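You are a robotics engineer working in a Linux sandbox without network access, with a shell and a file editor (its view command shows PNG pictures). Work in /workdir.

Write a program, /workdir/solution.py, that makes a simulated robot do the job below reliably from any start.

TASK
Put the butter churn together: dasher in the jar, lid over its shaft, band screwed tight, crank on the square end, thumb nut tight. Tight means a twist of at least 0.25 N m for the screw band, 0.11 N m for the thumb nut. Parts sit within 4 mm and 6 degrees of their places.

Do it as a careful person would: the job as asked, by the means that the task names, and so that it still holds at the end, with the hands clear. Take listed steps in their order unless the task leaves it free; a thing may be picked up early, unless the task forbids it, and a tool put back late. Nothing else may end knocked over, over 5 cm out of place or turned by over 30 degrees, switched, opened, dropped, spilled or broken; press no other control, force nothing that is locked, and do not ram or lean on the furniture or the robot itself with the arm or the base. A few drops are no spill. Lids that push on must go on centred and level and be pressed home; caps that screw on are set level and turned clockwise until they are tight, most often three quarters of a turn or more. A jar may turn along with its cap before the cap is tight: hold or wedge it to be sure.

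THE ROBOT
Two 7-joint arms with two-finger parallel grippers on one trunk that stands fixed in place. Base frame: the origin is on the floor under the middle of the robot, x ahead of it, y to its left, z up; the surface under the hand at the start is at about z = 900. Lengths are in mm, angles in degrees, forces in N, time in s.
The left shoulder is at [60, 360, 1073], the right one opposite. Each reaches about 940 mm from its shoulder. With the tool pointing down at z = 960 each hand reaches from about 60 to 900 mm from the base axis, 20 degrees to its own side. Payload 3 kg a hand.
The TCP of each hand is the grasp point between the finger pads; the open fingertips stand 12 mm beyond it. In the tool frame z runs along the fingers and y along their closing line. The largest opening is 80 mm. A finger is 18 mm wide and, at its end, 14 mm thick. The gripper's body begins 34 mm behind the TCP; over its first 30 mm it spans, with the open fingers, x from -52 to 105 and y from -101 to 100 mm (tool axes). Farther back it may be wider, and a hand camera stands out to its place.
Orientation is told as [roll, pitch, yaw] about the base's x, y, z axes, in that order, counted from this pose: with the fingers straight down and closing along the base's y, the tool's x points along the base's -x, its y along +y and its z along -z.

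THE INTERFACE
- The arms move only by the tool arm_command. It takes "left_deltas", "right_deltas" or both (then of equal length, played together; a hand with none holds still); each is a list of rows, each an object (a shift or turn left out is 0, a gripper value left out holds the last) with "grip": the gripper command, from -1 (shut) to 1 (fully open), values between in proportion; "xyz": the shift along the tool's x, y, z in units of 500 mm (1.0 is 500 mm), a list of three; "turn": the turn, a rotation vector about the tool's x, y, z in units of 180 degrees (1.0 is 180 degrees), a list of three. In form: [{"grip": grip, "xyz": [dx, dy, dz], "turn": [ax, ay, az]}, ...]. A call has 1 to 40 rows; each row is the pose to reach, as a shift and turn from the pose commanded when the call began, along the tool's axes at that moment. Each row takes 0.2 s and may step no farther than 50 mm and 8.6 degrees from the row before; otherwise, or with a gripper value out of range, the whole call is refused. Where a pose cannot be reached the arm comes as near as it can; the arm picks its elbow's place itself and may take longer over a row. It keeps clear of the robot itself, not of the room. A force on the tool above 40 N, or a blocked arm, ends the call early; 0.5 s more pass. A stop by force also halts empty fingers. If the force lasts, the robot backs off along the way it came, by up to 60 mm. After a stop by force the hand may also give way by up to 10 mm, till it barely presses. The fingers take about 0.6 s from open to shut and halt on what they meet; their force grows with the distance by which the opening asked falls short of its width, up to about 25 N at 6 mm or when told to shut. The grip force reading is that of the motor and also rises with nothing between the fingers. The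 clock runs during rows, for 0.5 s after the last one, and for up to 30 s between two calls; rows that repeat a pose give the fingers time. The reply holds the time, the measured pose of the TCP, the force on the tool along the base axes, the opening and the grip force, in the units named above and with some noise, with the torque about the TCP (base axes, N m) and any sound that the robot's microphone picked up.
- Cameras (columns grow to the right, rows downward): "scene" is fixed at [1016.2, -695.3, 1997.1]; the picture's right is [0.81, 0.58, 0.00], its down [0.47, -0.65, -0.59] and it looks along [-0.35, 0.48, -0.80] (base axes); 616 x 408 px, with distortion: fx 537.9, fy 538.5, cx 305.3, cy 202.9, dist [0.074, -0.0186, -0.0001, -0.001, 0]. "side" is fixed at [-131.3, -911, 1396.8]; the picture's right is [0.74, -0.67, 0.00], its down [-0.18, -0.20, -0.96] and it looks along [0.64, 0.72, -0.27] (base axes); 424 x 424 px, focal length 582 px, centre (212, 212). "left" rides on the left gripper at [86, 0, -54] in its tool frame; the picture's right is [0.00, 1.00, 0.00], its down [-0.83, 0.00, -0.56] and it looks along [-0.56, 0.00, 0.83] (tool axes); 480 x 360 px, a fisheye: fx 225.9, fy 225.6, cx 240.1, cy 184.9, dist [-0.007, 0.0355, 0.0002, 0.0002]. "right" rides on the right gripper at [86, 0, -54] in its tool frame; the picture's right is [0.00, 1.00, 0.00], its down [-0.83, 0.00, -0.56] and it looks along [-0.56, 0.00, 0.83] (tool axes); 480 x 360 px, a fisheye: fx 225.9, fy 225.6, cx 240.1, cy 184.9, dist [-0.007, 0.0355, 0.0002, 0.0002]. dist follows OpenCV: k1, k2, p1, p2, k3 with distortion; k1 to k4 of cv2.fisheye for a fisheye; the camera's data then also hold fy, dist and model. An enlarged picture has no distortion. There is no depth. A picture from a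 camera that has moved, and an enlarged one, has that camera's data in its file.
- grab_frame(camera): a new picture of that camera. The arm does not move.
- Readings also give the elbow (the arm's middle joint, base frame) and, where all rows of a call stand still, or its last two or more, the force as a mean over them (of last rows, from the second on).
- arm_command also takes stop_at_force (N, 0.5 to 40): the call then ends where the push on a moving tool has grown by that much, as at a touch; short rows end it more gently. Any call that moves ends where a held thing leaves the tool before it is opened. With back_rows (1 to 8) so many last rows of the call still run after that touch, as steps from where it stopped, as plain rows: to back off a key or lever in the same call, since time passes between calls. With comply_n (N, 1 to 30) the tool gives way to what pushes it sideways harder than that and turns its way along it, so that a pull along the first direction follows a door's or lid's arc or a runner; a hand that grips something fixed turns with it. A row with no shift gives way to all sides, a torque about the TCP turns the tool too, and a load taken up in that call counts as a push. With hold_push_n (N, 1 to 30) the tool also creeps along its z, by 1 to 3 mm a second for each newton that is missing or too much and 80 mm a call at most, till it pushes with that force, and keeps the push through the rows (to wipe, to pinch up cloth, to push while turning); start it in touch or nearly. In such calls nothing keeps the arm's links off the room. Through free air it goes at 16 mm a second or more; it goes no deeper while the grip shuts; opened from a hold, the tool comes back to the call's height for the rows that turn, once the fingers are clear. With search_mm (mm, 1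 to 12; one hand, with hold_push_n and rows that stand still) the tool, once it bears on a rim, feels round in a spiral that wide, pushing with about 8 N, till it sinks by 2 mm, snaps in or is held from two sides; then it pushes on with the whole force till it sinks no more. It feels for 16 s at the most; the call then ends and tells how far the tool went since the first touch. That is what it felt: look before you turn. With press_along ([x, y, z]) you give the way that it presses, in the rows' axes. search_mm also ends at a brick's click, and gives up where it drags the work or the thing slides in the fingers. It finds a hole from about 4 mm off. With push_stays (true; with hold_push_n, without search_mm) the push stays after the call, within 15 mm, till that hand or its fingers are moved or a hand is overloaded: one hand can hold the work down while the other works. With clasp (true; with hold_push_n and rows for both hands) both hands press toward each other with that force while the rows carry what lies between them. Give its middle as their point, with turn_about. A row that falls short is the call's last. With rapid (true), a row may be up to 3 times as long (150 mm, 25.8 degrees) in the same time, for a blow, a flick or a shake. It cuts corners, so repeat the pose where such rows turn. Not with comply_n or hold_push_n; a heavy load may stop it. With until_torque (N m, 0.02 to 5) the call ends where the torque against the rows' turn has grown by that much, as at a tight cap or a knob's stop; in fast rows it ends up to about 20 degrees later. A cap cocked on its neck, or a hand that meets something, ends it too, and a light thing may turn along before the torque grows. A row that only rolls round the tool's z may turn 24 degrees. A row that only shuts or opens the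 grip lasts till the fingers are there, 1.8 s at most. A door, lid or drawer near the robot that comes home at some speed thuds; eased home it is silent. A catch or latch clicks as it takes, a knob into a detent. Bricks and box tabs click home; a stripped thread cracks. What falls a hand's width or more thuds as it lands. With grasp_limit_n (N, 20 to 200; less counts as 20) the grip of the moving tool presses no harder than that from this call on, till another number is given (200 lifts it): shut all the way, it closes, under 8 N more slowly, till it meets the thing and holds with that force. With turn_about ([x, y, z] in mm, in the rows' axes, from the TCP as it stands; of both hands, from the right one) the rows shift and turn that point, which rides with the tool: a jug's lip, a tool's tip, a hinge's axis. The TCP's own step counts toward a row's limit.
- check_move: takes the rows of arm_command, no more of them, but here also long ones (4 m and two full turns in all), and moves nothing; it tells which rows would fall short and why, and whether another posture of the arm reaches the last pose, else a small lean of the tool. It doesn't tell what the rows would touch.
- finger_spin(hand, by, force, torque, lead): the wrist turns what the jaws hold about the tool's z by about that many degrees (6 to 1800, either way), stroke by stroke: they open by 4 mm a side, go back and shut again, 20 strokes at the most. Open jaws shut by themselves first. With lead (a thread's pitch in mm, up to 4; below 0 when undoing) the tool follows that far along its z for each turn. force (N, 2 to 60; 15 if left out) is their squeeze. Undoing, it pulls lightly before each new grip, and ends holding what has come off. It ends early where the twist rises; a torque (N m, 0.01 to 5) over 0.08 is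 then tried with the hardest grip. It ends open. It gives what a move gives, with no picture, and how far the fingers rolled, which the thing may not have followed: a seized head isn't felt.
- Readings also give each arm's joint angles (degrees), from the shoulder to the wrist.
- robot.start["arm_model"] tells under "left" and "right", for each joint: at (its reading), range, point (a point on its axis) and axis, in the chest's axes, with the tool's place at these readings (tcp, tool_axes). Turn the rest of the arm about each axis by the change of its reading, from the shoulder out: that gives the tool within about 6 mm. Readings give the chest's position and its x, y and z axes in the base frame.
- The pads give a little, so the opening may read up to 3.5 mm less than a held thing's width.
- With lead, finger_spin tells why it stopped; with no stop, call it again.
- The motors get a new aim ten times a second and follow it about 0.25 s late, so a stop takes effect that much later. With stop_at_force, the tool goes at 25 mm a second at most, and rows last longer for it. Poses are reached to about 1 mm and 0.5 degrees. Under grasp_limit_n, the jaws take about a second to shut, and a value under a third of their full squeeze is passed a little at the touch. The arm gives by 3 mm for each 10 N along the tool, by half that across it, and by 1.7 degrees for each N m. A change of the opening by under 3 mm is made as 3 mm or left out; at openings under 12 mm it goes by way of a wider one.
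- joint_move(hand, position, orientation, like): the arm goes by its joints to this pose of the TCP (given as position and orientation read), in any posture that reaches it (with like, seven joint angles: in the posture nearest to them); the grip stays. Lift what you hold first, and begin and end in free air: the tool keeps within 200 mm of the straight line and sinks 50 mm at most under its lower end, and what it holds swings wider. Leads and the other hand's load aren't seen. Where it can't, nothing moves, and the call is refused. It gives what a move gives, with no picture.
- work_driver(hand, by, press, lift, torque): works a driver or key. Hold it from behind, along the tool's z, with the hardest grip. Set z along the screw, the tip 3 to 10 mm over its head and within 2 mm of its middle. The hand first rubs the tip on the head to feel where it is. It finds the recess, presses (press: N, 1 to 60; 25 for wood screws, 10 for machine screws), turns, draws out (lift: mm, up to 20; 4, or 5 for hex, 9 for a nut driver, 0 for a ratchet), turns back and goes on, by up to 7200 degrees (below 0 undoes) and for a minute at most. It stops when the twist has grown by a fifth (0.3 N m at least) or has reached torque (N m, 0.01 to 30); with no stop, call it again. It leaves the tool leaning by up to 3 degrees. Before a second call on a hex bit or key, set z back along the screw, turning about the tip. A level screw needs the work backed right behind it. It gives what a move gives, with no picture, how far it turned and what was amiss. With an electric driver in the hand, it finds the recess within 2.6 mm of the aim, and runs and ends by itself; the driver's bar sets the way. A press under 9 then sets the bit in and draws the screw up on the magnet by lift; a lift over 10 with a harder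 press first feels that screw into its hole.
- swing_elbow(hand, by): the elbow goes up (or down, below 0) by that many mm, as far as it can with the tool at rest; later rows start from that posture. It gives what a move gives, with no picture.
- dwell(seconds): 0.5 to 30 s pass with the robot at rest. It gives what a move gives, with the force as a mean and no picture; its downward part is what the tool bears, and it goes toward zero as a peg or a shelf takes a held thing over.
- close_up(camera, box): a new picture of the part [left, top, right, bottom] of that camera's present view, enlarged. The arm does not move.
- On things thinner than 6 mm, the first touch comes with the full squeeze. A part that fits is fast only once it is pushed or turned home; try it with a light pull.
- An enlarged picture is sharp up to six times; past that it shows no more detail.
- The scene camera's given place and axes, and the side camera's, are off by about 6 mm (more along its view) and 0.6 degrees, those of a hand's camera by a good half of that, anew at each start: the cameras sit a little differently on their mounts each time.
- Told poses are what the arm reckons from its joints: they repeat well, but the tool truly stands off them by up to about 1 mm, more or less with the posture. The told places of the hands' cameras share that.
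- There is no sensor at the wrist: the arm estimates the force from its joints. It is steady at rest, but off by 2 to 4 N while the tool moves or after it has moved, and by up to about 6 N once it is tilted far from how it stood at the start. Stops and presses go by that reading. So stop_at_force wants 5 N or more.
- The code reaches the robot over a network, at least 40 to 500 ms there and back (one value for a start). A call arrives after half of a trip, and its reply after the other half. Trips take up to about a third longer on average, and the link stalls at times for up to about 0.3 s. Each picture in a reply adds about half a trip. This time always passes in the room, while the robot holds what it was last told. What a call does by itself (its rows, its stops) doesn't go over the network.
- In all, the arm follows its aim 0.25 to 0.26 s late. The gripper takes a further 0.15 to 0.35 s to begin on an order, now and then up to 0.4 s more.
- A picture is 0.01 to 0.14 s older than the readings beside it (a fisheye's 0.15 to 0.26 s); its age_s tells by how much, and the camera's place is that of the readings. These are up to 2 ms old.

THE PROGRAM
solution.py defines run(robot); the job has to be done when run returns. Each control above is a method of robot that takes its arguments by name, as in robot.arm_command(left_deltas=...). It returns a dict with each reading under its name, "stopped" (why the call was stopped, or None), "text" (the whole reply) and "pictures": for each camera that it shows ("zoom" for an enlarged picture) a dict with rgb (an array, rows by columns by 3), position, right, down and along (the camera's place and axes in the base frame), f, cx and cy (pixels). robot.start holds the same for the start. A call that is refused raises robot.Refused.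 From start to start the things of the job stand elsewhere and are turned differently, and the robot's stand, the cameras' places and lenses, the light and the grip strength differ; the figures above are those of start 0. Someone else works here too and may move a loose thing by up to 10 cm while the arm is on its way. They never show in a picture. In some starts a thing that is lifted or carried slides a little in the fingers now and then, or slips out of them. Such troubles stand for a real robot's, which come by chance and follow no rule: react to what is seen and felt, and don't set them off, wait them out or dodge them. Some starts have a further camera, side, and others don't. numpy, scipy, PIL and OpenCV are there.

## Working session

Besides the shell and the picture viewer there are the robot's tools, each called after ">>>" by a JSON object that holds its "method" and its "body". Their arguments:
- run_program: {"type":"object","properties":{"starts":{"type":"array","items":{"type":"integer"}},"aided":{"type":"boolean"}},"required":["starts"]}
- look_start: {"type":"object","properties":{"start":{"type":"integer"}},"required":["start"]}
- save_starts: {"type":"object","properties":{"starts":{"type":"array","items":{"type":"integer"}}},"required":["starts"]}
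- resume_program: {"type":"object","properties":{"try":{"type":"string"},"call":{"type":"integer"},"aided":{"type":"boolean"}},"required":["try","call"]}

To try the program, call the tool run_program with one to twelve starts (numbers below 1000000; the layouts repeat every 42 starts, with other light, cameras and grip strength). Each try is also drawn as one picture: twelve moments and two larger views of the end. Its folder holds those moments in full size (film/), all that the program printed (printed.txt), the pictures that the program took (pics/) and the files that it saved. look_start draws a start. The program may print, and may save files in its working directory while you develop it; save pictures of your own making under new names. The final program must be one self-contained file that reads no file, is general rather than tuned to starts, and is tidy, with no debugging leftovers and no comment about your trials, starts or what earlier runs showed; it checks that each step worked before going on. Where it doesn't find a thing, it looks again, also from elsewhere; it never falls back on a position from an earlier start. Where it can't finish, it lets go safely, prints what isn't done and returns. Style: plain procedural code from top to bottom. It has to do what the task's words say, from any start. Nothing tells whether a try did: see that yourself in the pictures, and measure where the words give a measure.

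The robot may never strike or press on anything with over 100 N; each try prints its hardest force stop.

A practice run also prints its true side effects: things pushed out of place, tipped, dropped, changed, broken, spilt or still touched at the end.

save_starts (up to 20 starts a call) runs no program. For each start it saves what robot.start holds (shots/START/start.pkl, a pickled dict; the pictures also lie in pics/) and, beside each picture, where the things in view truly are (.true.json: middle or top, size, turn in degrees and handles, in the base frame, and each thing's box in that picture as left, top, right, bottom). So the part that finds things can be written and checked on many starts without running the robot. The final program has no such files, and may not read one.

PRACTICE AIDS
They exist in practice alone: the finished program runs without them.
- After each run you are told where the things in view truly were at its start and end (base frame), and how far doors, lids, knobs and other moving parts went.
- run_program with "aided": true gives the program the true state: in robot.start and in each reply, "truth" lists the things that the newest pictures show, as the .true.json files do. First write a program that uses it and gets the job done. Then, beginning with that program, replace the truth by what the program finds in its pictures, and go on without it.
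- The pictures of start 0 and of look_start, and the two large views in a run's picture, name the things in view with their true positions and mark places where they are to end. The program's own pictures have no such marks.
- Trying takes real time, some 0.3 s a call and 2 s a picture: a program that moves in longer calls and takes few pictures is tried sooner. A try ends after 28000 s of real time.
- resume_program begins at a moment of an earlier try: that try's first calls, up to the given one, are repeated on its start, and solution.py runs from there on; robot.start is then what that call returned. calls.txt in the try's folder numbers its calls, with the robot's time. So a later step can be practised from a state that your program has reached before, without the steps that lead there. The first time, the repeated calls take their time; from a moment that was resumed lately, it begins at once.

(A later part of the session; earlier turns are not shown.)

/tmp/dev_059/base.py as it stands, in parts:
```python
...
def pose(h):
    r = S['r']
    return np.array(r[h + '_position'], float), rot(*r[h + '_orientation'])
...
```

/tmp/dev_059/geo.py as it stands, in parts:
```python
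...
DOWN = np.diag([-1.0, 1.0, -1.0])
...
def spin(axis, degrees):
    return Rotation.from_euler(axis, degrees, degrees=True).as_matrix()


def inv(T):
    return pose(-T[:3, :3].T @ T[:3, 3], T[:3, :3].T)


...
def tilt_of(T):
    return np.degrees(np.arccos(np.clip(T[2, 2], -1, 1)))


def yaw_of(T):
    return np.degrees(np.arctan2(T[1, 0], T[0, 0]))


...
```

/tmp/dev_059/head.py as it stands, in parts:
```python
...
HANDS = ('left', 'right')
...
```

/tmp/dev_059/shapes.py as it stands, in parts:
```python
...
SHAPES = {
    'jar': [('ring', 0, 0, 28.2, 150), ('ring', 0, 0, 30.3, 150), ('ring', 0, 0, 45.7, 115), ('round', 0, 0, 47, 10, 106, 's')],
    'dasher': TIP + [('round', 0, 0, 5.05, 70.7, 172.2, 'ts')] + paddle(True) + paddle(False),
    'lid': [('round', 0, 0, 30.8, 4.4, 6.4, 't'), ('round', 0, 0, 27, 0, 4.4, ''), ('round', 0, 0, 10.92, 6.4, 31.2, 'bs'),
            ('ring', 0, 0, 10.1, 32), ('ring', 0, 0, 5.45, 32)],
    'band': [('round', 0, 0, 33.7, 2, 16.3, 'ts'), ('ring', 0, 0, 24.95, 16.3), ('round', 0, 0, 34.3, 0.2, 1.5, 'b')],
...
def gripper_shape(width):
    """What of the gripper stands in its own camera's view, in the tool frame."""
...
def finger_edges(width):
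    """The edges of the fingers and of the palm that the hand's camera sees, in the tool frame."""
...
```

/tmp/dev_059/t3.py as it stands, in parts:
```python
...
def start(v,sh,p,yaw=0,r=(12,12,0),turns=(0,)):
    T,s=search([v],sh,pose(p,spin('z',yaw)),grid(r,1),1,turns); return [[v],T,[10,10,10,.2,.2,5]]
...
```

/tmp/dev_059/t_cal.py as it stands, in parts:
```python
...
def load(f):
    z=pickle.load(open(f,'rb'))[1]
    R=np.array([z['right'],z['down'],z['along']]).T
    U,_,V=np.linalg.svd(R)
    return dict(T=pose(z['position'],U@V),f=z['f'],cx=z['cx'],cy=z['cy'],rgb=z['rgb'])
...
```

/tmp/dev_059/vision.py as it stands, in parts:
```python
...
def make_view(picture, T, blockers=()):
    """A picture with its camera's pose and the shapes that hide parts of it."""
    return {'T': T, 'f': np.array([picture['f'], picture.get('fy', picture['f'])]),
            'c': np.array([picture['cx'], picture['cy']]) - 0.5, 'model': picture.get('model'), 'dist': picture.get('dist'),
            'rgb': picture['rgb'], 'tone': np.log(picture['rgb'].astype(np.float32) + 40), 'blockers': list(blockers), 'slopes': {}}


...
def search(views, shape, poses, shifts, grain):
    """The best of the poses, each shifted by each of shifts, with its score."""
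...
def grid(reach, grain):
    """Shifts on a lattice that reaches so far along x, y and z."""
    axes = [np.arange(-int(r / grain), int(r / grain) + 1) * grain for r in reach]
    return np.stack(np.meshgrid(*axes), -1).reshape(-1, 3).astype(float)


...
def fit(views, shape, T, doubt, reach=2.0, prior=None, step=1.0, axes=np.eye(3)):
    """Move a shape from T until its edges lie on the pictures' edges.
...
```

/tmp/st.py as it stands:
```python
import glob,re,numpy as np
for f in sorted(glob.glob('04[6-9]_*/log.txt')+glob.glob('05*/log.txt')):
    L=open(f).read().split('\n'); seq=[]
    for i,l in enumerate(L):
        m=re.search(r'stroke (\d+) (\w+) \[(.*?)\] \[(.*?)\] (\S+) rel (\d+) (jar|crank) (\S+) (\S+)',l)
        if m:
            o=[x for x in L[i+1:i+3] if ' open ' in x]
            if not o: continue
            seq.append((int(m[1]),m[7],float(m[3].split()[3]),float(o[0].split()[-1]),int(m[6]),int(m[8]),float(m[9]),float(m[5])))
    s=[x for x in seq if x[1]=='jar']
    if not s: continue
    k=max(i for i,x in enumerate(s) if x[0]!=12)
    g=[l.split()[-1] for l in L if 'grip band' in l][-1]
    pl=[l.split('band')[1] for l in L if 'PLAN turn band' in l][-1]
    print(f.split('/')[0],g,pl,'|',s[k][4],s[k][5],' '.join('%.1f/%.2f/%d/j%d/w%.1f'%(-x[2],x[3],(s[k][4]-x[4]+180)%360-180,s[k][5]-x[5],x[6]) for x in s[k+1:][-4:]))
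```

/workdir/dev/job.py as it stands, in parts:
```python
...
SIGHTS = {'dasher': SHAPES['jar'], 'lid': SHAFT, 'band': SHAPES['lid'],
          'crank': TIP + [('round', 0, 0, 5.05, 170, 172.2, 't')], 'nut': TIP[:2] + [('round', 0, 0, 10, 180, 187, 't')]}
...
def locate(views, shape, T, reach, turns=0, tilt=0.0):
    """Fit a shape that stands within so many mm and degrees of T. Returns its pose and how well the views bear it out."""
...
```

```bash
cd /workdir/dev; cat shapes.py | sed -n 1,150p; cat dbg.py; cat st.py
```

```text
# ---------------------------------------------------------------- shapes of the parts
# A shape is a list of pieces in the part's own frame (z up its axis, origin at its foot):
#   ('round', x, y, radius, z0, z1, edges)       a solid cylinder; edges from top, bottom and sides
#   ('block', x, y, half_x, half_y, z0, z1, edges)  a solid box
#   ('ring', x, y, radius, z) and ('line', corners)  lines that hide nothing


def square(half, z):
    return ('line', [(half, half, z), (-half, half, z), (-half, -half, z), (half, -half, z), (half, half, z)])


def paddle(along_x):
    """Two opposite blades of the dasher."""
    rim = [(6, 0), (22.8, 0), (25.3, 2.5), (25.3, 65), (19.8, 70.7), (6, 70.7)]
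    lines = [('line', [(s * a, b, z) if along_x else (b, s * a, z) for a, z in rim]) for s in (1, -1) for b in (2.45, -2.45)]
    return lines + [('block', 0, 0) + ((25.2, 2.4) if along_x else (2.4, 25.2)) + (0, 65, '')]


TIP = [('round', 0, 0, 2.54, 186.2, 196.1, 'ts'), ('ring', 0, 0, 1.5, 197.5), ('block', 0, 0, 3.07, 3.07, 172.5, 186.2, 'ts')]
SHAPES = {
    'jar': [('ring', 0, 0, 28.2, 150), ('ring', 0, 0, 30.3, 150), ('ring', 0, 0, 45.7, 115), ('round', 0, 0, 47, 10, 106, 's')],
    'dasher': TIP + [('round', 0, 0, 5.05, 70.7, 172.2, 'ts')] + paddle(True) + paddle(False),
    'lid': [('round', 0, 0, 30.8, 4.4, 6.4, 't'), ('round', 0, 0, 27, 0, 4.4, ''), ('round', 0, 0, 10.92, 6.4, 31.2, 'bs'),
            ('ring', 0, 0, 10.1, 32), ('ring', 0, 0, 5.45, 32)],
    'band': [('round', 0, 0, 33.7, 2, 16.3, 'ts'), ('ring', 0, 0, 24.95, 16.3), ('round', 0, 0, 34.3, 0.2, 1.5, 'b')],
    'crank': [('round', 0, 0, 10.0, 0, 14.2, 'tbs'), square(3.42, 14.2), ('block', 28, 0, 20, 6.3, 0, 5.1, ''),
              ('line', [(11, 6.3, 5.1), (45, 6.3, 5.1)]), ('line', [(11, -6.3, 5.1), (45, -6.3, 5.1)]),
              ('round', 56, 0, 8.5, 12, 39, 'ts')],
    'nut': [('round', 0, 0, 10.6, 3.9, 13.1, 'tbs'), ('ring', 0, 0, 2.83, 14), ('ring', 0, 0, 2.83, 0),
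            ('round', 0, 0, 7.63, 0, 3.8, 'b')],
}


def raised_shape(shape, dz):
    pieces = []
    for kind, *d in shape:
        if kind == 'line':
            pieces.append((kind, [(x, y, z + dz) for x, y, z in d[0]]))
        else:
            pieces.append((kind, *d[:3], d[3] + dz) if kind == 'ring' else (kind, *d[:-3], d[-3] + dz, d[-2] + dz, d[-1]))
    return pieces


def outline(shape, eye, step):
    """Points along the edges of a shape as they are seen from eye, with their directions and their piece's number."""
    points, ways, pieces = [], [], []

    def add(p, t, k):
        points.append(p), ways.append(t), pieces.append(np.full(len(p), k))

    def line(a, b, k):
        a, b = np.array(a, float), np.array(b, float)
        n = max(2, int(np.linalg.norm(b - a) / step))
        add(a + (np.arange(n)[:, None] + 0.5) / n * (b - a), np.tile(unit(b - a), (n, 1)), k)

    def ring(x, y, r, z, k):
        a = np.linspace(0, 2 * np.pi, max(8, int(2 * np.pi * r / step)), endpoint=False)
        add(np.c_[x + r * np.cos(a), y + r * np.sin(a), 0 * a + z], np.c_[-np.sin(a), np.cos(a), 0 * a], k)

    for k, (kind, *d) in enumerate(shape):
        if kind == 'ring':
            ring(*d, k)
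        elif kind == 'line':
            for a, b in zip(d[0], d[0][1:]):
                line(a, b, k)
        elif kind == 'round':
            x, y, r, z0, z1, edges = d
            for z in [z1] * ('t' in edges) + [z0] * ('b' in edges):
                ring(x, y, r, z, k + (0.1 if z == z1 else 0.2))
            far = np.hypot(eye[0] - x, eye[1] - y)
            if 's' in edges and far > 1.2 * r:
                for s in (1, -1):
                    a = np.arctan2(eye[1] - y, eye[0] - x) + s * np.arccos(r / far)
                    ends = [(x + r * np.cos(a), y + r * np.sin(a), z) for z in (z0, z1)[::s]]
                    line(*ends, k + 0.3)
        else:
            x, y, hx, hy, z0, z1, edges = d
            corners = [(x + hx, y + hy), (x - hx, y + hy), (x - hx, y - hy), (x + hx, y - hy)]
            for a, b in zip(corners, corners[1:] + corners[:1]):
                for z in [z1] * ('t' in edges) + [z0] * ('b' in edges):
                    line(a + (z,), b + (z,), k + (0.1 if z == z1 else 0.2))
                if 's' in edges:
                    line(a + (z0,), a + (z1,), k + 0.3)
    return np.vstack(points), np.vstack(ways), np.concatenate(pieces)


def hidden(points, eye, shape, grow=-0.15):
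    """Which points lie behind a solid piece of the shape."""
    ray = eye - points
    ray = np.where(abs(ray) < 1e-9, 1e-9, ray)
    out = np.zeros(len(points), bool)
    for kind, *d in shape:
        if kind == 'round':
            x, y, r, z0, z1, _ = d
            t = np.sort(np.c_[z0 - grow - points[:, 2], z1 + grow - points[:, 2]] / ray[:, 2:], 1)
            lo, hi = np.maximum(t[:, 0], 0), np.minimum(t[:, 1], 1)
            p = points[:, :2] - (x, y)
            t = np.clip(-(p * ray[:, :2]).sum(1) / (ray[:, :2] ** 2).sum(1), lo, hi)
            out |= (lo < hi) & (np.linalg.norm(p + t[:, None] * ray[:, :2], axis=1) < r + grow)
        elif kind == 'block':
            x, y, hx, hy, z0, z1, _ = d
            a = (np.array([x - hx, y - hy, z0]) - grow - points) / ray
            b = (np.array([x + hx, y + hy, z1]) + grow - points) / ray
            out |= np.maximum(np.minimum(a, b).max(1), 0) < np.minimum(np.maximum(a, b).min(1), 1)
    return out


def gripper_shape(width):
    """What of the gripper stands in its own camera's view, in the tool frame."""
    shape = [('block', 0, 0, 26, 101, -100, -35, '')]
    for s in (1, -1):
        shape += [('block', 0, s * (width / 2 + 7), 9, 7, -9, 12, ''), ('block', 0, s * (width / 2 + 13), 10, 10, -22, -4, ''),
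                  ('block', 0, s * (width / 2 + 17), 11, 11, -36, -20, '')]
    return shape


def finger_edges(width):
    """The edges of the fingers and of the palm that the hand's camera sees, in the tool frame."""
    edges = [((9, 1, 9.1), (9, 12.5, 9.1)), ((9, 9.28, 7), (9, 9.28, -5)), ((9, 14.34, 6), (9, 14.34, -5)),
             ((9, 1.5, -6), (9, 7, -6)), ((-8.87, 1, -6), (-8.87, 7, -6)), ((8, 8.11, -6), (-7.9, 8.11, -6)),
             ((9, 16.75, -8), (9, 26.43, -23)), ((9, 9.08, -8), (9, 17.77, -22)), ((-8.87, 8.67, -8), (-8.87, 12.98, -16))]
    palm = ('line', [(16.2, -45, -35.18), (16.2, 45, -35.18)])
    return [palm] + [('line', [(x, s * (width / 2 + y), z) for x, y, z in edge]) for s in (1, -1) for edge in edges]


BODY = [('block', 0, 0, 20, 102, -80, -34, ''), ('block', 0, 0, 31, 102, -112, -80, ''), ('block', -41, 0, 11, 16, -80, -45, ''),
        ('block', 85, 0, 11, 18, -82, -48, ''), ('block', 103, 0, 7, 18, -82, -60, ''), ('block', 52, 0, 24, 14, -100, -62, '')]
WRIST = [('block', 0, 0, 25, 92, -152, -112, ''), ('round', 0, 0, 45, -260, -112, '')]


def surface(shape, step=12.0):
    """Points all over the solid pieces and the rings of a shape."""
    points = []
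    for kind, *d in shape:
        if kind != 'line':
            x, y, half_x, half_y, z0, z1 = {'block': d[:6], 'round': d[:3] + d[2:5], 'ring': d[:3] + d[2:4] + d[3:4]}[kind]
            half = np.array([half_x, half_y, (z1 - z0) / 2])
            cube = np.stack(np.meshgrid(*(np.linspace(-1, 1, int(2 * h / step) + 2) for h in half)), -1).reshape(-1, 3)
            cube = cube[abs(cube).max(1) == 1]
            if kind != 'block':
                cube[:, :2] = unit(cube[:, :2]) * abs(cube[:, :2]).max(1, keepdims=True)
            points.append(cube * half + [x, y, (z0 + z1) / 2])
    return np.vstack(points)


def hand_points(opening=None):
    """Points on the hand in the tool frame; without an opening, the fingers are left out."""
    return np.vstack([surface(BODY + (gripper_shape(opening)[1:] if opening else []), 14), surface(WRIST, 28)])
import sys,pickle,glob,json,os
exec(''.join(open('/workdir/dev/'+f+'.py').read() for f in ['head','geo','shapes','vision']))
def draw(view,items,size=560,step=1.0):
    im=view['rgb'][:,:,::-1].copy(); s=size/max(im.shape[:2]); im=cv2.resize(im,None,fx=s,fy=s,interpolation=cv2.INTER_CUBIC)
    for shape,T in items:
        p,n,k=visible_edges(view,shape,T,step)
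        if not len(p): continue
        for u in project(view,apply(T,p)):
            cv2.circle(im,tuple(np.round(((u+.5)*s-.5)*16).astype(int)),14,(0,255,0),-1,cv2.LINE_AA,4)
    c=np.zeros((size,size,3),np.uint8); c[:im.shape[0],:im.shape[1]]=im[:size,:size]
    return c
def sheet(ims,name,n=3):
    ims=list(ims); n=min(n,len(ims))
    while len(ims)%n: ims.append(np.zeros_like(ims[0]))
    cv2.imwrite(name,np.vstack([np.hstack(ims[i:i+n]) for i in range(0,len(ims),n)]))
def groups(view,shape,T,win=0.8):
    p,n,k=visible_edges(view,shape,T,0.7); sc=pixels_per_mm(view,apply(T,p.mean(0)))
    o,c=nearest_edges(view,project(view,apply(T,p)),n,win*sc)
    return ' '.join(f"{g:.1f}:{np.median(o[(k==g)&(c>.3)])/sc:+.2f}({(c[k==g]>.3).mean():.1f})" for g in np.unique(k) if ((k==g)&(c>.3)).sum()>2)
np.set_printoptions(suppress=True,precision=2,linewidth=170)
def fitdims(sets,fn,dims,wins=(2,1.5,1,.8,.6,.5,.4,.3,.3),dsig=None):
    """sets: list of [views,T,doubt]"""
    names=list(dims); x=np.array([dims[k] for k in names],float); x0=x.copy(); n=len(x)
    pri=[s[1].copy() for s in sets]
    sig=np.array([(dsig or {}).get(k,2.0) for k in names])
    for win in wins:
        H=np.zeros((n+6*len(sets),)*2); b=np.zeros(len(H))
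        sh=fn(**dict(zip(names,x)))
        for si,(views,T,doubt) in enumerate(sets):
            for v in views:
                eye=apply(inv(T),v['T'][:3,3]); P,W,K=outline(sh,eye,0.6)
                uv=project(v,apply(T,P)); al=project(v,apply(T,P+.1*W))-uv
                keep=~hidden(P,eye,sh)&unblocked(v,apply(T,P))&in_picture(v,uv); N=unit(al)@[[0,-1],[1,0]]
                sc=pixels_per_mm(v,apply(T,P[keep].mean(0))); span=max(win*sc,2.5)
                o,c=nearest_edges(v,uv[keep],N[keep],span)
                J=np.zeros((keep.sum(),len(H)))
                for j in range(n):
                    for e in (1e-4,-1e-4):
                        y=x.copy(); y[j]+=e; P2=outline(fn(**dict(zip(names,y))),eye,0.6)[0]
                        if len(P2)==len(P): J[:,j]=((project(v,apply(T,P2))-uv)*N).sum(1)[keep]/e; break
                for j,e in enumerate(np.eye(6)):
                    J[:,n+6*si+j]=((project(v,apply(nudged(T,.01*e),P))-uv)*N).sum(1)[keep]*100
                J/=span; m=o/span; w=c/(1+(m/.4)**2)
                H+=J.T@(w[:,None]*J); b+=J.T@(w*m)
            S=np.diag(1/np.maximum(doubt,1e-3)**2); i=slice(n+6*si,n+6*si+6); H[i,i]+=S; b[i]+=S@gap(T,pri[si])
        H[:n,:n]+=np.diag(1/sig**2); b[:n]+=(x0-x)/sig**2
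        d=np.linalg.solve(H,b); x+=d[:n]
        for si,s in enumerate(sets): s[1]=nudged(s[1],d[n+6*si:n+6*si+6])
    out=dict(zip(names,np.round(x,2).tolist())); print(out); print([s[1][:3,3].round(2) for s in sets],[round(yaw_of(s[1]),1) for s in sets])
    return fn(**out)
def LV(f):
    n,pic,C,Tt,w=pickle.load(open(glob.glob(f)[0],'rb')); v=make_view(pic,C,[(gripper_shape(w),Tt)]); v['tool']=Tt; return v
def LV(f):
    v=pickle.load(open(sorted(glob.glob(f))[0],'rb')); v['tone']=np.log(v['rgb'].astype(np.float32)+40); v['slopes']={}; return v
import glob,re,sys,collections,numpy as np
D=collections.defaultdict(list)
for f in sorted(glob.glob('/workdir/runs/%s_start*/log.txt'%sys.argv[1])):
    cur=None;held=False
    for l in open(f):
        w=l.split()+['']*5
        if w[3]=='PLAN': cur=w[4];held=False
        if w[3]=='grip': held=True
        if w[3]=='SETBACK': cur='recover'
        m=re.search(r'(see|seated|follow|pointer) (\w+ )?\([^)]*\) ([\d.]+)',l)
        if m: D[(m[1],m[2],'for '+cur if held and m[1]=='see' else '')].append((float(m[3]),f[14:-8].replace('_start','/')+':'+w[2]))
for k,v in D.items():
    v.sort(); print(*k,len(v),'med %.2f'%v[len(v)//2][0],' '.join('%.2f(%s)'%x for x in v[:6]))
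```

```bash
cd /workdir/runs/059_start202; ls pics | grep png | sed 's/.png//' | tr '\n' ' ' | sed 's/_zoom/z/g; s/_left/L/g; s/_right/R/g'; echo; cd /workdir; python3 - <<'E'
import cv2,numpy as np,glob
ims=[]
for n in (52,53,54,57,59,60,61,69,71):
    im=cv2.imread(f'/workdir/runs/059_start203/pics/{n:03d}_zoom.png'); im=cv2.resize(im,(480,480)); cv2.putText(im,str(n),(5,18),0,.6,(0,255,255),2); ims.append(im)
cv2.imwrite('/workdir/v/a.png',np.vstack([np.hstack(ims[i:i+3]) for i in (0,3,6)]))
E
```

```text
000L 000R 000_scene 000_side 002z 003L 004z 005R 008L 009R 011L 012R 015L 016R 018L 019R 022L 023R 026L 027R 029L 030R 039z 042z 044z 051z 052z 053z 055z 058z 059z 060z 068z 070z 078z 080z 083z 093L 094R 096L 097R 1001L 1002R 1004L 1005R 1007L 1008R 100L 1010L 1011R 101R 1020z 1023z 1025z 1029z 1031z 1033z 1038z 1039z 103L 1041z 104R 106L 107R 110L 111R 113L 114R 116L 117R 129z 131z 133z 138z 140z 142z 148z 149z 151z 153z 154z 159z 161z 166z 168z 170z 176z 177z 179z 181z 182z 184z 185z 190z 192z 197z 200z 202z 208z 215z 221z 228z 234z 241z 247z 297z 303z 306z 308z 322z 324z 326z 332z 333z 335z 349L 350R 352L 353R 355L 356R 358L 359R 361L 362R 364L 365R 367L 368R 370L 371R 381z 383z 385z 390z 392z 394z 399z 400z 402z 404z 405z 419L 420R 422L 423R 425L 426R 428L 429R 431L 432R 434L 435R 437L 438R 440L 441R 451z 453z 455z 460z 462z 464z 473L 474R 476L 477R 479L 480R 482L 483R 485L 486R 488L 489R 492L 493R 495L 496R 505z 507z 509z 514z 516z 518z 531z 533z 535z 540z 542z 544z 556z 558z 560z 565z 567z 569z 582z 584z 586z 590z 593z 595z 607z 609z 611z 615z 617z 619z 633z 635z 637z 641z 643z 645z 658z 660z 662z 666z 668z 670z 683z 685z 687z 692z 694z 696z 708z 710z 712z 716z 718z 720z 734z 736z 738z 742z 744z 746z 755L 756R 758L 759R 761L 762R 765L 766R 768L 769R 771L 772R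 774L 775R 777L 778R 787z 789z 791z 795z 797z 799z 812z 814z 816z 820z 822z 824z 836z 838z 840z 845z 847z 849z 859L 860R 862L 863R 865L 866R 868L 869R 871L 872R 874L 875R 877L 878R 880L 881R 890z 892z 894z 899z 901z 903z 915z 917z 919z 923z 925z 937z 939z 941z 955z 957z 959z 964z 966z 968z 973z 974z 976z 989L 990R 992L 993R 995L 996R 998L 999R 
```

View /workdir/v/a.png

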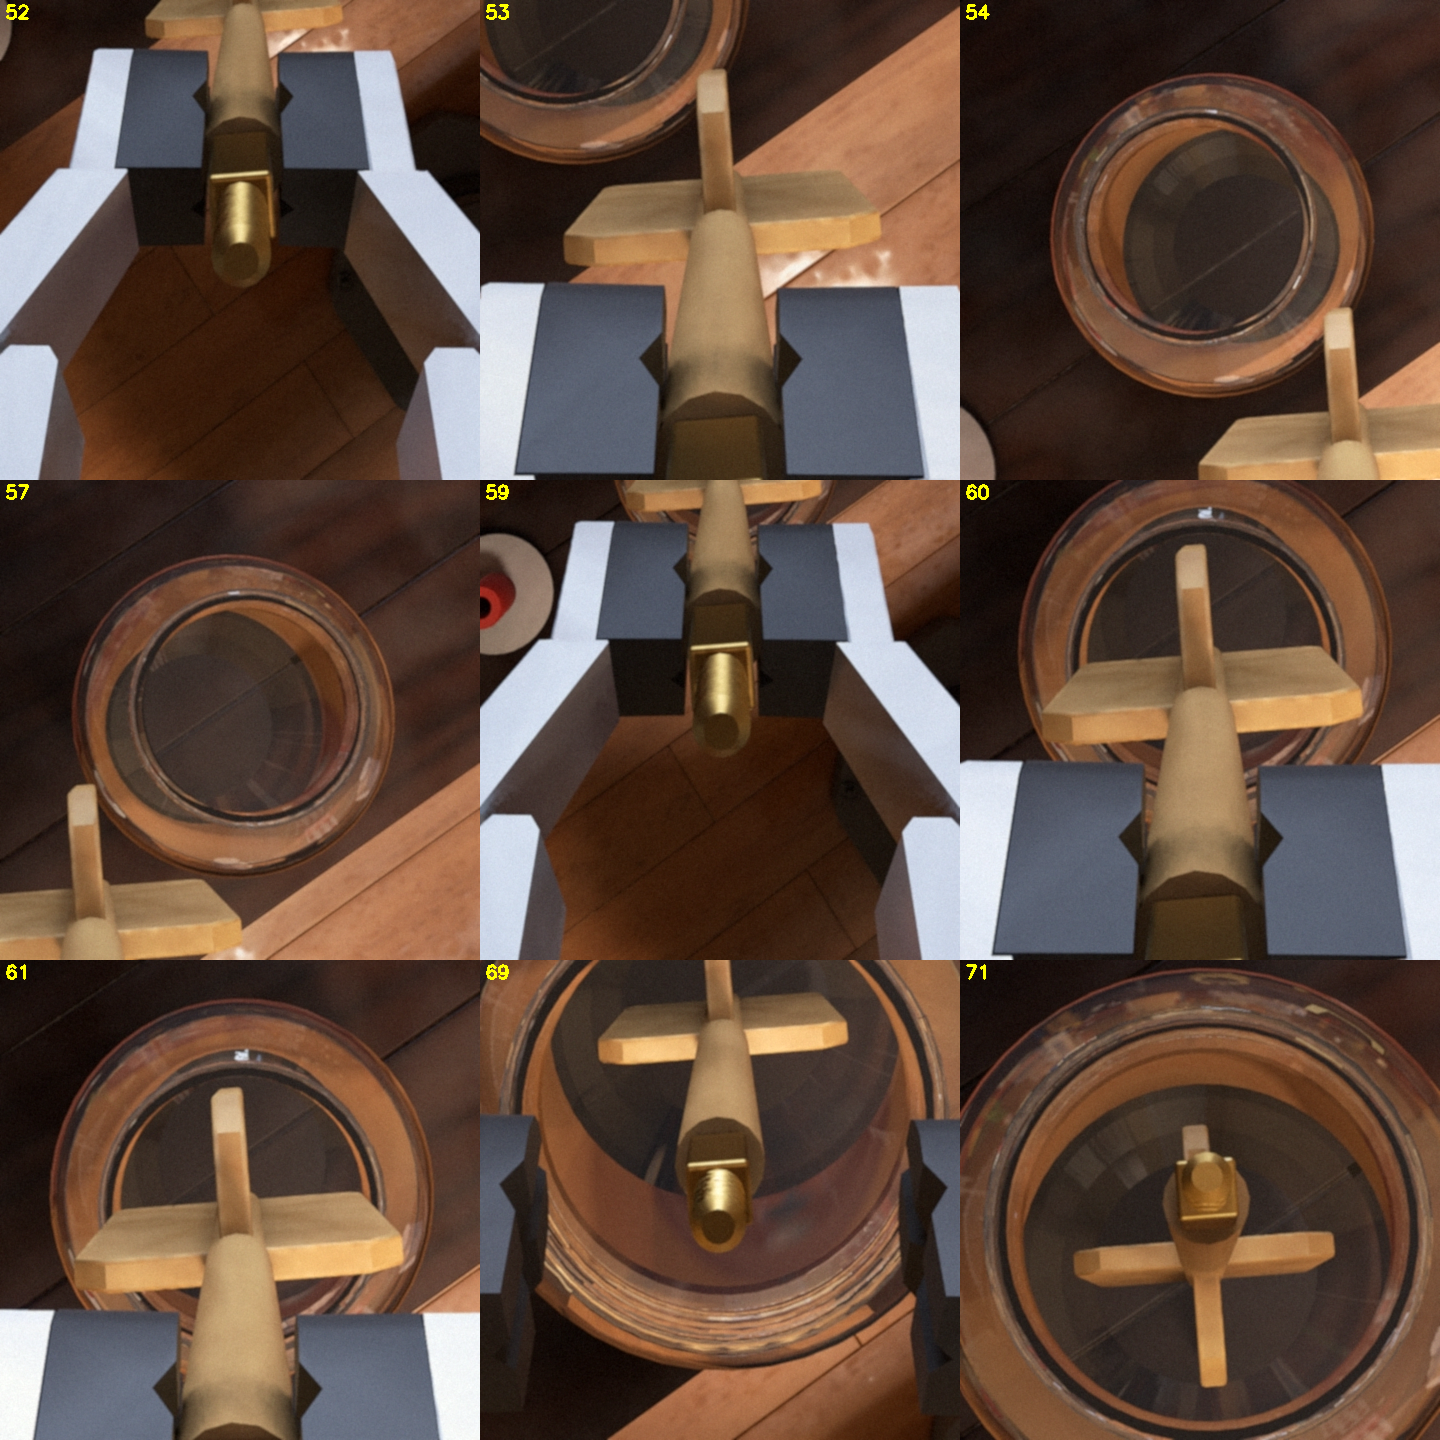

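```bash
cd /workdir; python3 - <<'E'
import cv2,numpy as np,glob
ims=[]
for n in (332,333,335,399,400,402,404,405,306):
    im=cv2.imread(f'/workdir/runs/059_start202/pics/{n:03d}_zoom.png'); im=cv2.resize(im,(480,480)); cv2.putText(im,str(n),(5,18),0,.6,(0,255,255),2); ims.append(im)
cv2.imwrite('/workdir/v/a.png',np.vstack([np.hstack(ims[i:i+3]) for i in (0,3,6)]))
E
cd dev; python3 st.py '05[3-8]'
```

```text
see dasher   57 med 0.88 0.60(058/86:v20) 0.66(053/86:v20) 0.69(058/86:v19) 0.71(053/86:v19) 0.71(058/37:v19) 0.73(058/37:v20)
see churn  for dasher 18 med 0.79 0.71(053/85:v25) 0.74(057/66:v27) 0.75(053/103:v25) 0.75(058/37:v25) 0.76(053/58:v25) 0.76(053/69:v25)
see jar  for dasher 36 med 0.77 0.70(057/90:v30) 0.71(053/85:v25) 0.72(058/86:v28) 0.73(053/103:v28) 0.74(053/86:v28) 0.75(053/103:v25)
seated dasher   18 med 0.77 0.50(053/88:v30) 0.57(053/69:v30) 0.64(053/58:v30) 0.66(053/85:v30) 0.66(058/40:v30) 0.71(058/86:v30)
see lid   57 med 0.87 0.66(057/90:v36) 0.69(053/86:v33) 0.71(058/37:v33) 0.73(053/90:v33) 0.75(053/85:v33) 0.77(053/103:v33)
see churn  for lid 18 med 0.72 0.65(053/103:v36) 0.67(053/85:v36) 0.67(057/90:v40) 0.70(053/87:v36) 0.70(057/66:v40) 0.70(058/86:v36)
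see dasher  for lid 36 med 0.86 0.71(053/71:v38) 0.74(058/86:v36) 0.75(053/66:v58) 0.77(057/66:v42) 0.80(057/66:v40) 0.80(058/86:v38)
seated lid   18 med 0.87 0.71(053/86:v40) 0.72(053/88:v40) 0.77(053/69:v40) 0.80(057/66:v44) 0.82(053/58:v40) 0.82(053/71:v40)
see band   59 med 0.95 0.13(053/103:v42) 0.84(053/87:v42) 0.87(053/103:v64) 0.90(058/86:v42) 0.90(058/86:v43) 0.91(053/103:v62)
see churn  for band 18 med 0.77 0.68(053/87:v46) 0.69(058/40:v46) 0.71(053/69:v46) 0.72(053/103:v70) 0.74(057/90:v52) 0.75(053/84:v68)
see lid  for band 54 med 0.82 0.68(053/103:v74) 0.69(053/103:v70) 0.69(057/90:v54) 0.69(057/90:v56) 0.69(058/40:v50) 0.70(053/103:v72)
seated band   18 med 0.90 0.81(053/87:v52) 0.81(058/40:v52) 0.86(053/69:v52) 0.86(053/86:v52) 0.86(053/88:v52) 0.87(053/63:v52)
follow band   243 med 0.93 0.81(058/39:v54) 0.82(057/66:v81) 0.83(057/90:v67) 0.83(058/39:v53) 0.84(053/66:v75) 0.84(057/66:v59)
see crank   75 med 0.84 0.43(053/103:v90) 0.65(053/103:v137) 0.72(053/103:v89) 0.73(053/103:v136) 0.74(053/85:v72) 0.75(058/86:v73)
see churn  for crank 17 med 0.67 0.50(053/88:v75) 0.55(053/103:v146) 0.58(053/85:v75) 0.59(058/39:v72) 0.62(057/90:v80) 0.63(058/86:v76)
see dasher  for crank 34 med 0.77 0.61(053/103:v146) 0.61(057/66:v96) 0.61(058/86:v76) 0.63(053/85:v77) 0.63(053/86:v76) 0.64(053/84:v90)
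seated crank   18 med 0.76 0.50(058/40:v99) 0.69(053/69:v76) 0.70(053/85:v79) 0.71(053/88:v79) 0.72(053/71:v79) 0.73(058/39:v76)
see nut   54 med 0.74 0.51(058/86:v84) 0.60(053/69:v78) 0.61(053/84:v96) 0.62(053/58:v79) 0.63(058/86:v85) 0.66(053/84:v97)
see churn  for nut 19 med 0.54 0.44(053/58:v87) 0.46(057/66:v106) 0.49(053/103:v156) 0.49(053/88:v85) 0.52(053/90:v82) 0.52(058/37:v84)
see dasher  for nut 38 med 0.78 0.53(053/87:v80) 0.61(058/37:v84) 0.62(058/37:v86) 0.65(057/90:v94) 0.67(053/90:v84) 0.68(053/58:v89)
seated nut   18 med 0.72 0.62(053/71:v89) 0.62(058/39:v86) 0.65(053/69:v86) 0.65(058/37:v88) 0.66(053/84:v104) 0.67(057/66:v110)
follow nut   404 med 0.81 0.64(055/86:v124) 0.66(055/86:v96) 0.67(053/84:v114) 0.67(053/88:v95) 0.67(055/86:v122) 0.67(055/86:v126)
pointer None  354 med 0.85 0.45(058/40:v177) 0.46(058/40:v217) 0.48(058/40:v137) 0.48(058/40:v197) 0.49(058/40:v115) 0.49(058/40:v157)
see churn   24 med 0.80 0.66(057/66:v99) 0.66(058/86:v82) 0.67(058/86:v81) 0.69(057/90:v85) 0.71(057/66:v100) 0.71(057/90:v86)
```

View /workdir/v/a.png

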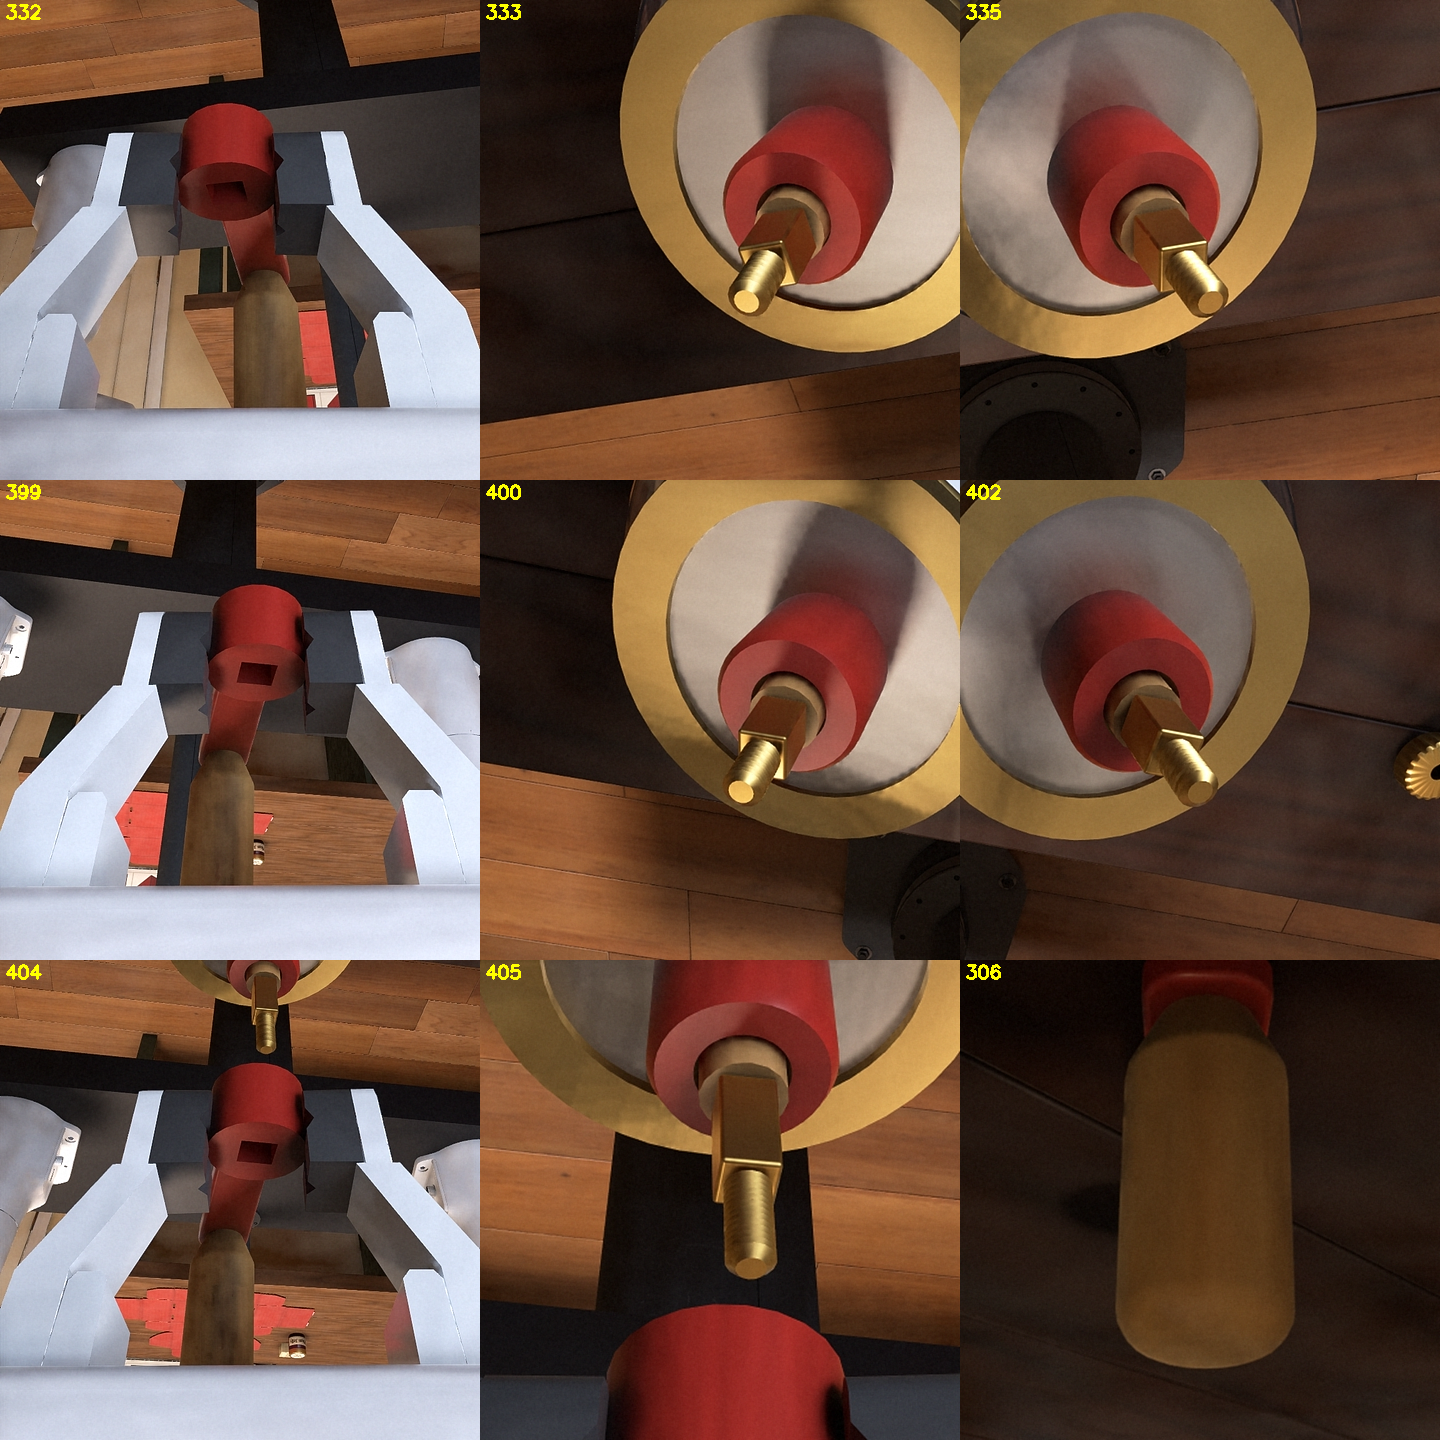

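```bash
cd /workdir/dev; cat > pv.py <<'E'
# offline views from the pics of a tidy run
import sys,json,glob,types,pickle
src=''.join(open('/workdir/dev/'+f+'.py').read() for f in 'head geo shapes vision arm motion scene plan job'.split())
src='\n'.join(l for l in src.split('\n') if not l.endswith('# dev'))
exec(open('/workdir/dev/dbg.py').read()); exec(src)
from PIL import Image
def pic(run,n,kind='*'):
    f=sorted(glob.glob(f'/workdir/runs/{run}/pics/{n:03d}_{kind}.png'))[0]; p=json.load(open(f[:-4]+'.json')); p['rgb']=np.array(Image.open(f).convert('RGB'))
    u,_,v=np.linalg.svd(np.array([p['right'],p['down'],p['along']]).T); p['T']=pose(p['position'],u@v); return p
NOM=pose([86,0,-54],np.array([[0,1,0],[-.83,0,-.56],[-.56,0,.83]]).T)
CAL={}
def nominal():
    import pickle
    s=pickle.load(open(sorted(glob.glob('/workdir/shots/*/start.pkl'))[0],'rb')); p=s['pictures']['left']
    u,_,v=np.linalg.svd(np.array([p['right'],p['down'],p['along']]).T)
    return inv(pose(s['left_position'],spin('xyz',s['left_orientation'])@DOWN))@pose(p['position'],u@v)
def cal(run,hand):
    if (run,hand) not in CAL:
        p=pic(run,2 if hand=='left' else 4); view=make_view(p,NOM)
        shape=finger_edges(40.); T=search([view],shape,np.eye(4),grid([9,9,9],1),1)[0]
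        T,s=fit([view],shape,T,np.array([4,4,4,.3,.3,.3]),prior=np.eye(4),step=.6); CAL[run,hand]=inv(T)@NOM; print('cal',hand,s,T[:3,3])
    return CAL[run,hand]
def PV(run,n,hand,width=20):
    p=pic(run,n); Tt=p['T']@inv(NOM); v=make_view(p,Tt@cal(run,hand),[(gripper_shape(width),Tt)]); v['tool']=Tt; return v
def show(T): return '(%.1f %.1f %.1f y%.1f t%.1f)' % (*T[:3, 3], yaw_of(T), tilt_of(T))
NOM=nominal()
E
cat > t63.py <<'E'
exec(open('pv.py').read())
print(NOM)
run='059_start202'
for hand in HANDS:
  for ns in [(333,335),(400,402,405)]:
    vs=[PV(run,n,hand) for n in ns]
    c=vs[-1]['tool'][:3,3] if len(ns)==3 else None
    # centre from ray through the middle
    v=vs[0]; h,w=v['rgb'].shape[:2]; d=v['T'][:3,:3]@np.r_[(np.array([w,h])/2-v['c'])/v['f'],1]; c=v['T'][:3,3]+d*(1090-v['T'][2,3])/d[2]
    B=search(vs,SHAPES['band'],pose([c[0],c[1],1038]),grid([14,14,8],1),1)[0]; B,s=fit(vs,SHAPES['band'],B,np.array([3,3,3,0,0,0]))
    D=search(vs,SIGHTS['crank'],[pose([B[0,3],B[1,3],907],spin('z',a)) for a in range(0,90,5)],grid([3,3,5],.5),.5)[0]; D,s2=fit(vs,SIGHTS['crank'],D,np.array([3,3,3,0,0,5]),1.0)
    print(hand,ns,'band',show(B),s,'tip',show(D),s2)
    for dz in (-4,-3,-2,-1,0,1,2,3,4):
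        T,s=locate(vs[:2],SIGHTS['crank'],pose([B[0,3],B[1,3],D[2,3]+dz],D[:3,:3]),1,45); print('   ',dz,show(T),round(s,2))
E
python3 t63.py
```

```text
[[ -0.    -0.83  -0.56  86.6 ]
 [  1.    -0.     0.    -0.6 ]
 [ -0.    -0.56   0.83 -53.3 ]
 [  0.     0.     0.     1.  ]]
cal left 0.9487714 [-2.57 -1.64  0.79]
left (333, 335) band (670.3 79.1 1037.3 y0.0 t0.0) 0.8709604 tip (669.8 77.7 907.6 y-2.1 t0.0) 0.7407571
    -4 (669.9 77.9 903.4 y2.5 t0.0) 0.55
    -3 (669.9 77.9 905.0 y-3.2 t0.0) 0.56
    -2 (669.6 77.7 906.7 y-3.0 t0.0) 0.61
    -1 (669.6 77.7 907.3 y1.9 t0.0) 0.7
    0 (669.8 77.8 907.5 y-2.6 t0.0) 0.73
    1 (669.9 77.8 907.9 y-2.7 t0.0) 0.76
    2 (670.0 77.9 908.3 y2.2 t0.0) 0.69
    3 (671.3 78.6 910.8 y-1.4 t0.0) 0.53
    4 (671.3 78.6 911.2 y-1.5 t0.0) 0.51
left (400, 402, 405) band (670.5 78.8 1037.3 y0.0 t0.0) 0.7684697 tip (670.1 77.7 908.0 y-2.2 t0.0) 0.7329627
    -4 (670.2 77.7 903.7 y-2.4 t0.0) 0.57
    -3 (670.2 77.7 904.8 y-2.0 t0.0) 0.62
    -2 (670.2 77.7 906.0 y-2.3 t0.0) 0.59
    -1 (670.1 77.7 908.2 y-2.2 t0.0) 0.77
    0 (670.1 77.7 908.3 y-2.3 t0.0) 0.77
    1 (670.2 77.7 908.6 y-2.4 t0.0) 0.77
    2 (670.2 77.7 908.8 y-2.3 t0.0) 0.77
    3 (670.8 78.7 910.5 y-3.3 t0.0) 0.63
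    4 (671.3 79.2 911.7 y-1.9 t0.0) 0.53
cal right 0.84878606 [ 0.58 -2.88  1.35]
right (333, 335) band (667.3 78.1 1038.0 y0.0 t0.0) 0.80297506 tip (666.7 76.8 908.4 y-1.9 t0.0) 0.7093124
    -4 (666.9 77.0 904.3 y-3.0 t0.0) 0.59
    -3 (666.8 76.9 905.7 y-3.0 t0.0) 0.58
    -2 (666.6 76.8 907.8 y-2.6 t0.0) 0.72
    -1 (666.7 76.8 908.1 y-2.3 t0.0) 0.74
    0 (666.8 76.8 908.5 y-2.2 t0.0) 0.71
    1 (666.9 77.0 908.8 y2.4 t0.0) 0.72
    2 (666.9 77.0 909.1 y2.3 t0.0) 0.71
    3 (668.2 77.8 911.6 y3.8 t0.0) 0.56
    4 (668.2 77.8 911.7 y4.5 t0.0) 0.56
right (400, 402, 405) band (668.1 76.8 1038.0 y0.0 t0.0) 0.70414436 tip (667.6 75.8 908.7 y-2.4 t0.0) 0.7367527
    -4 (667.6 75.8 904.6 y-2.1 t0.0) 0.6
    -3 (667.6 75.8 905.6 y-2.0 t0.0) 0.6
    -2 (667.6 75.8 907.6 y-2.1 t0.0) 0.61
    -1 (667.5 75.8 908.9 y-2.5 t0.0) 0.77
    0 (667.6 75.8 909.1 y-2.3 t0.0) 0.77
    1 (667.6 75.8 909.3 y-2.3 t0.0) 0.76
    2 (667.6 75.8 909.4 y-2.4 t0.0) 0.76
    3 (668.2 76.7 911.2 y-2.9 t0.0) 0.63
    4 (669.0 77.8 913.3 y-2.7 t0.0) 0.46
```

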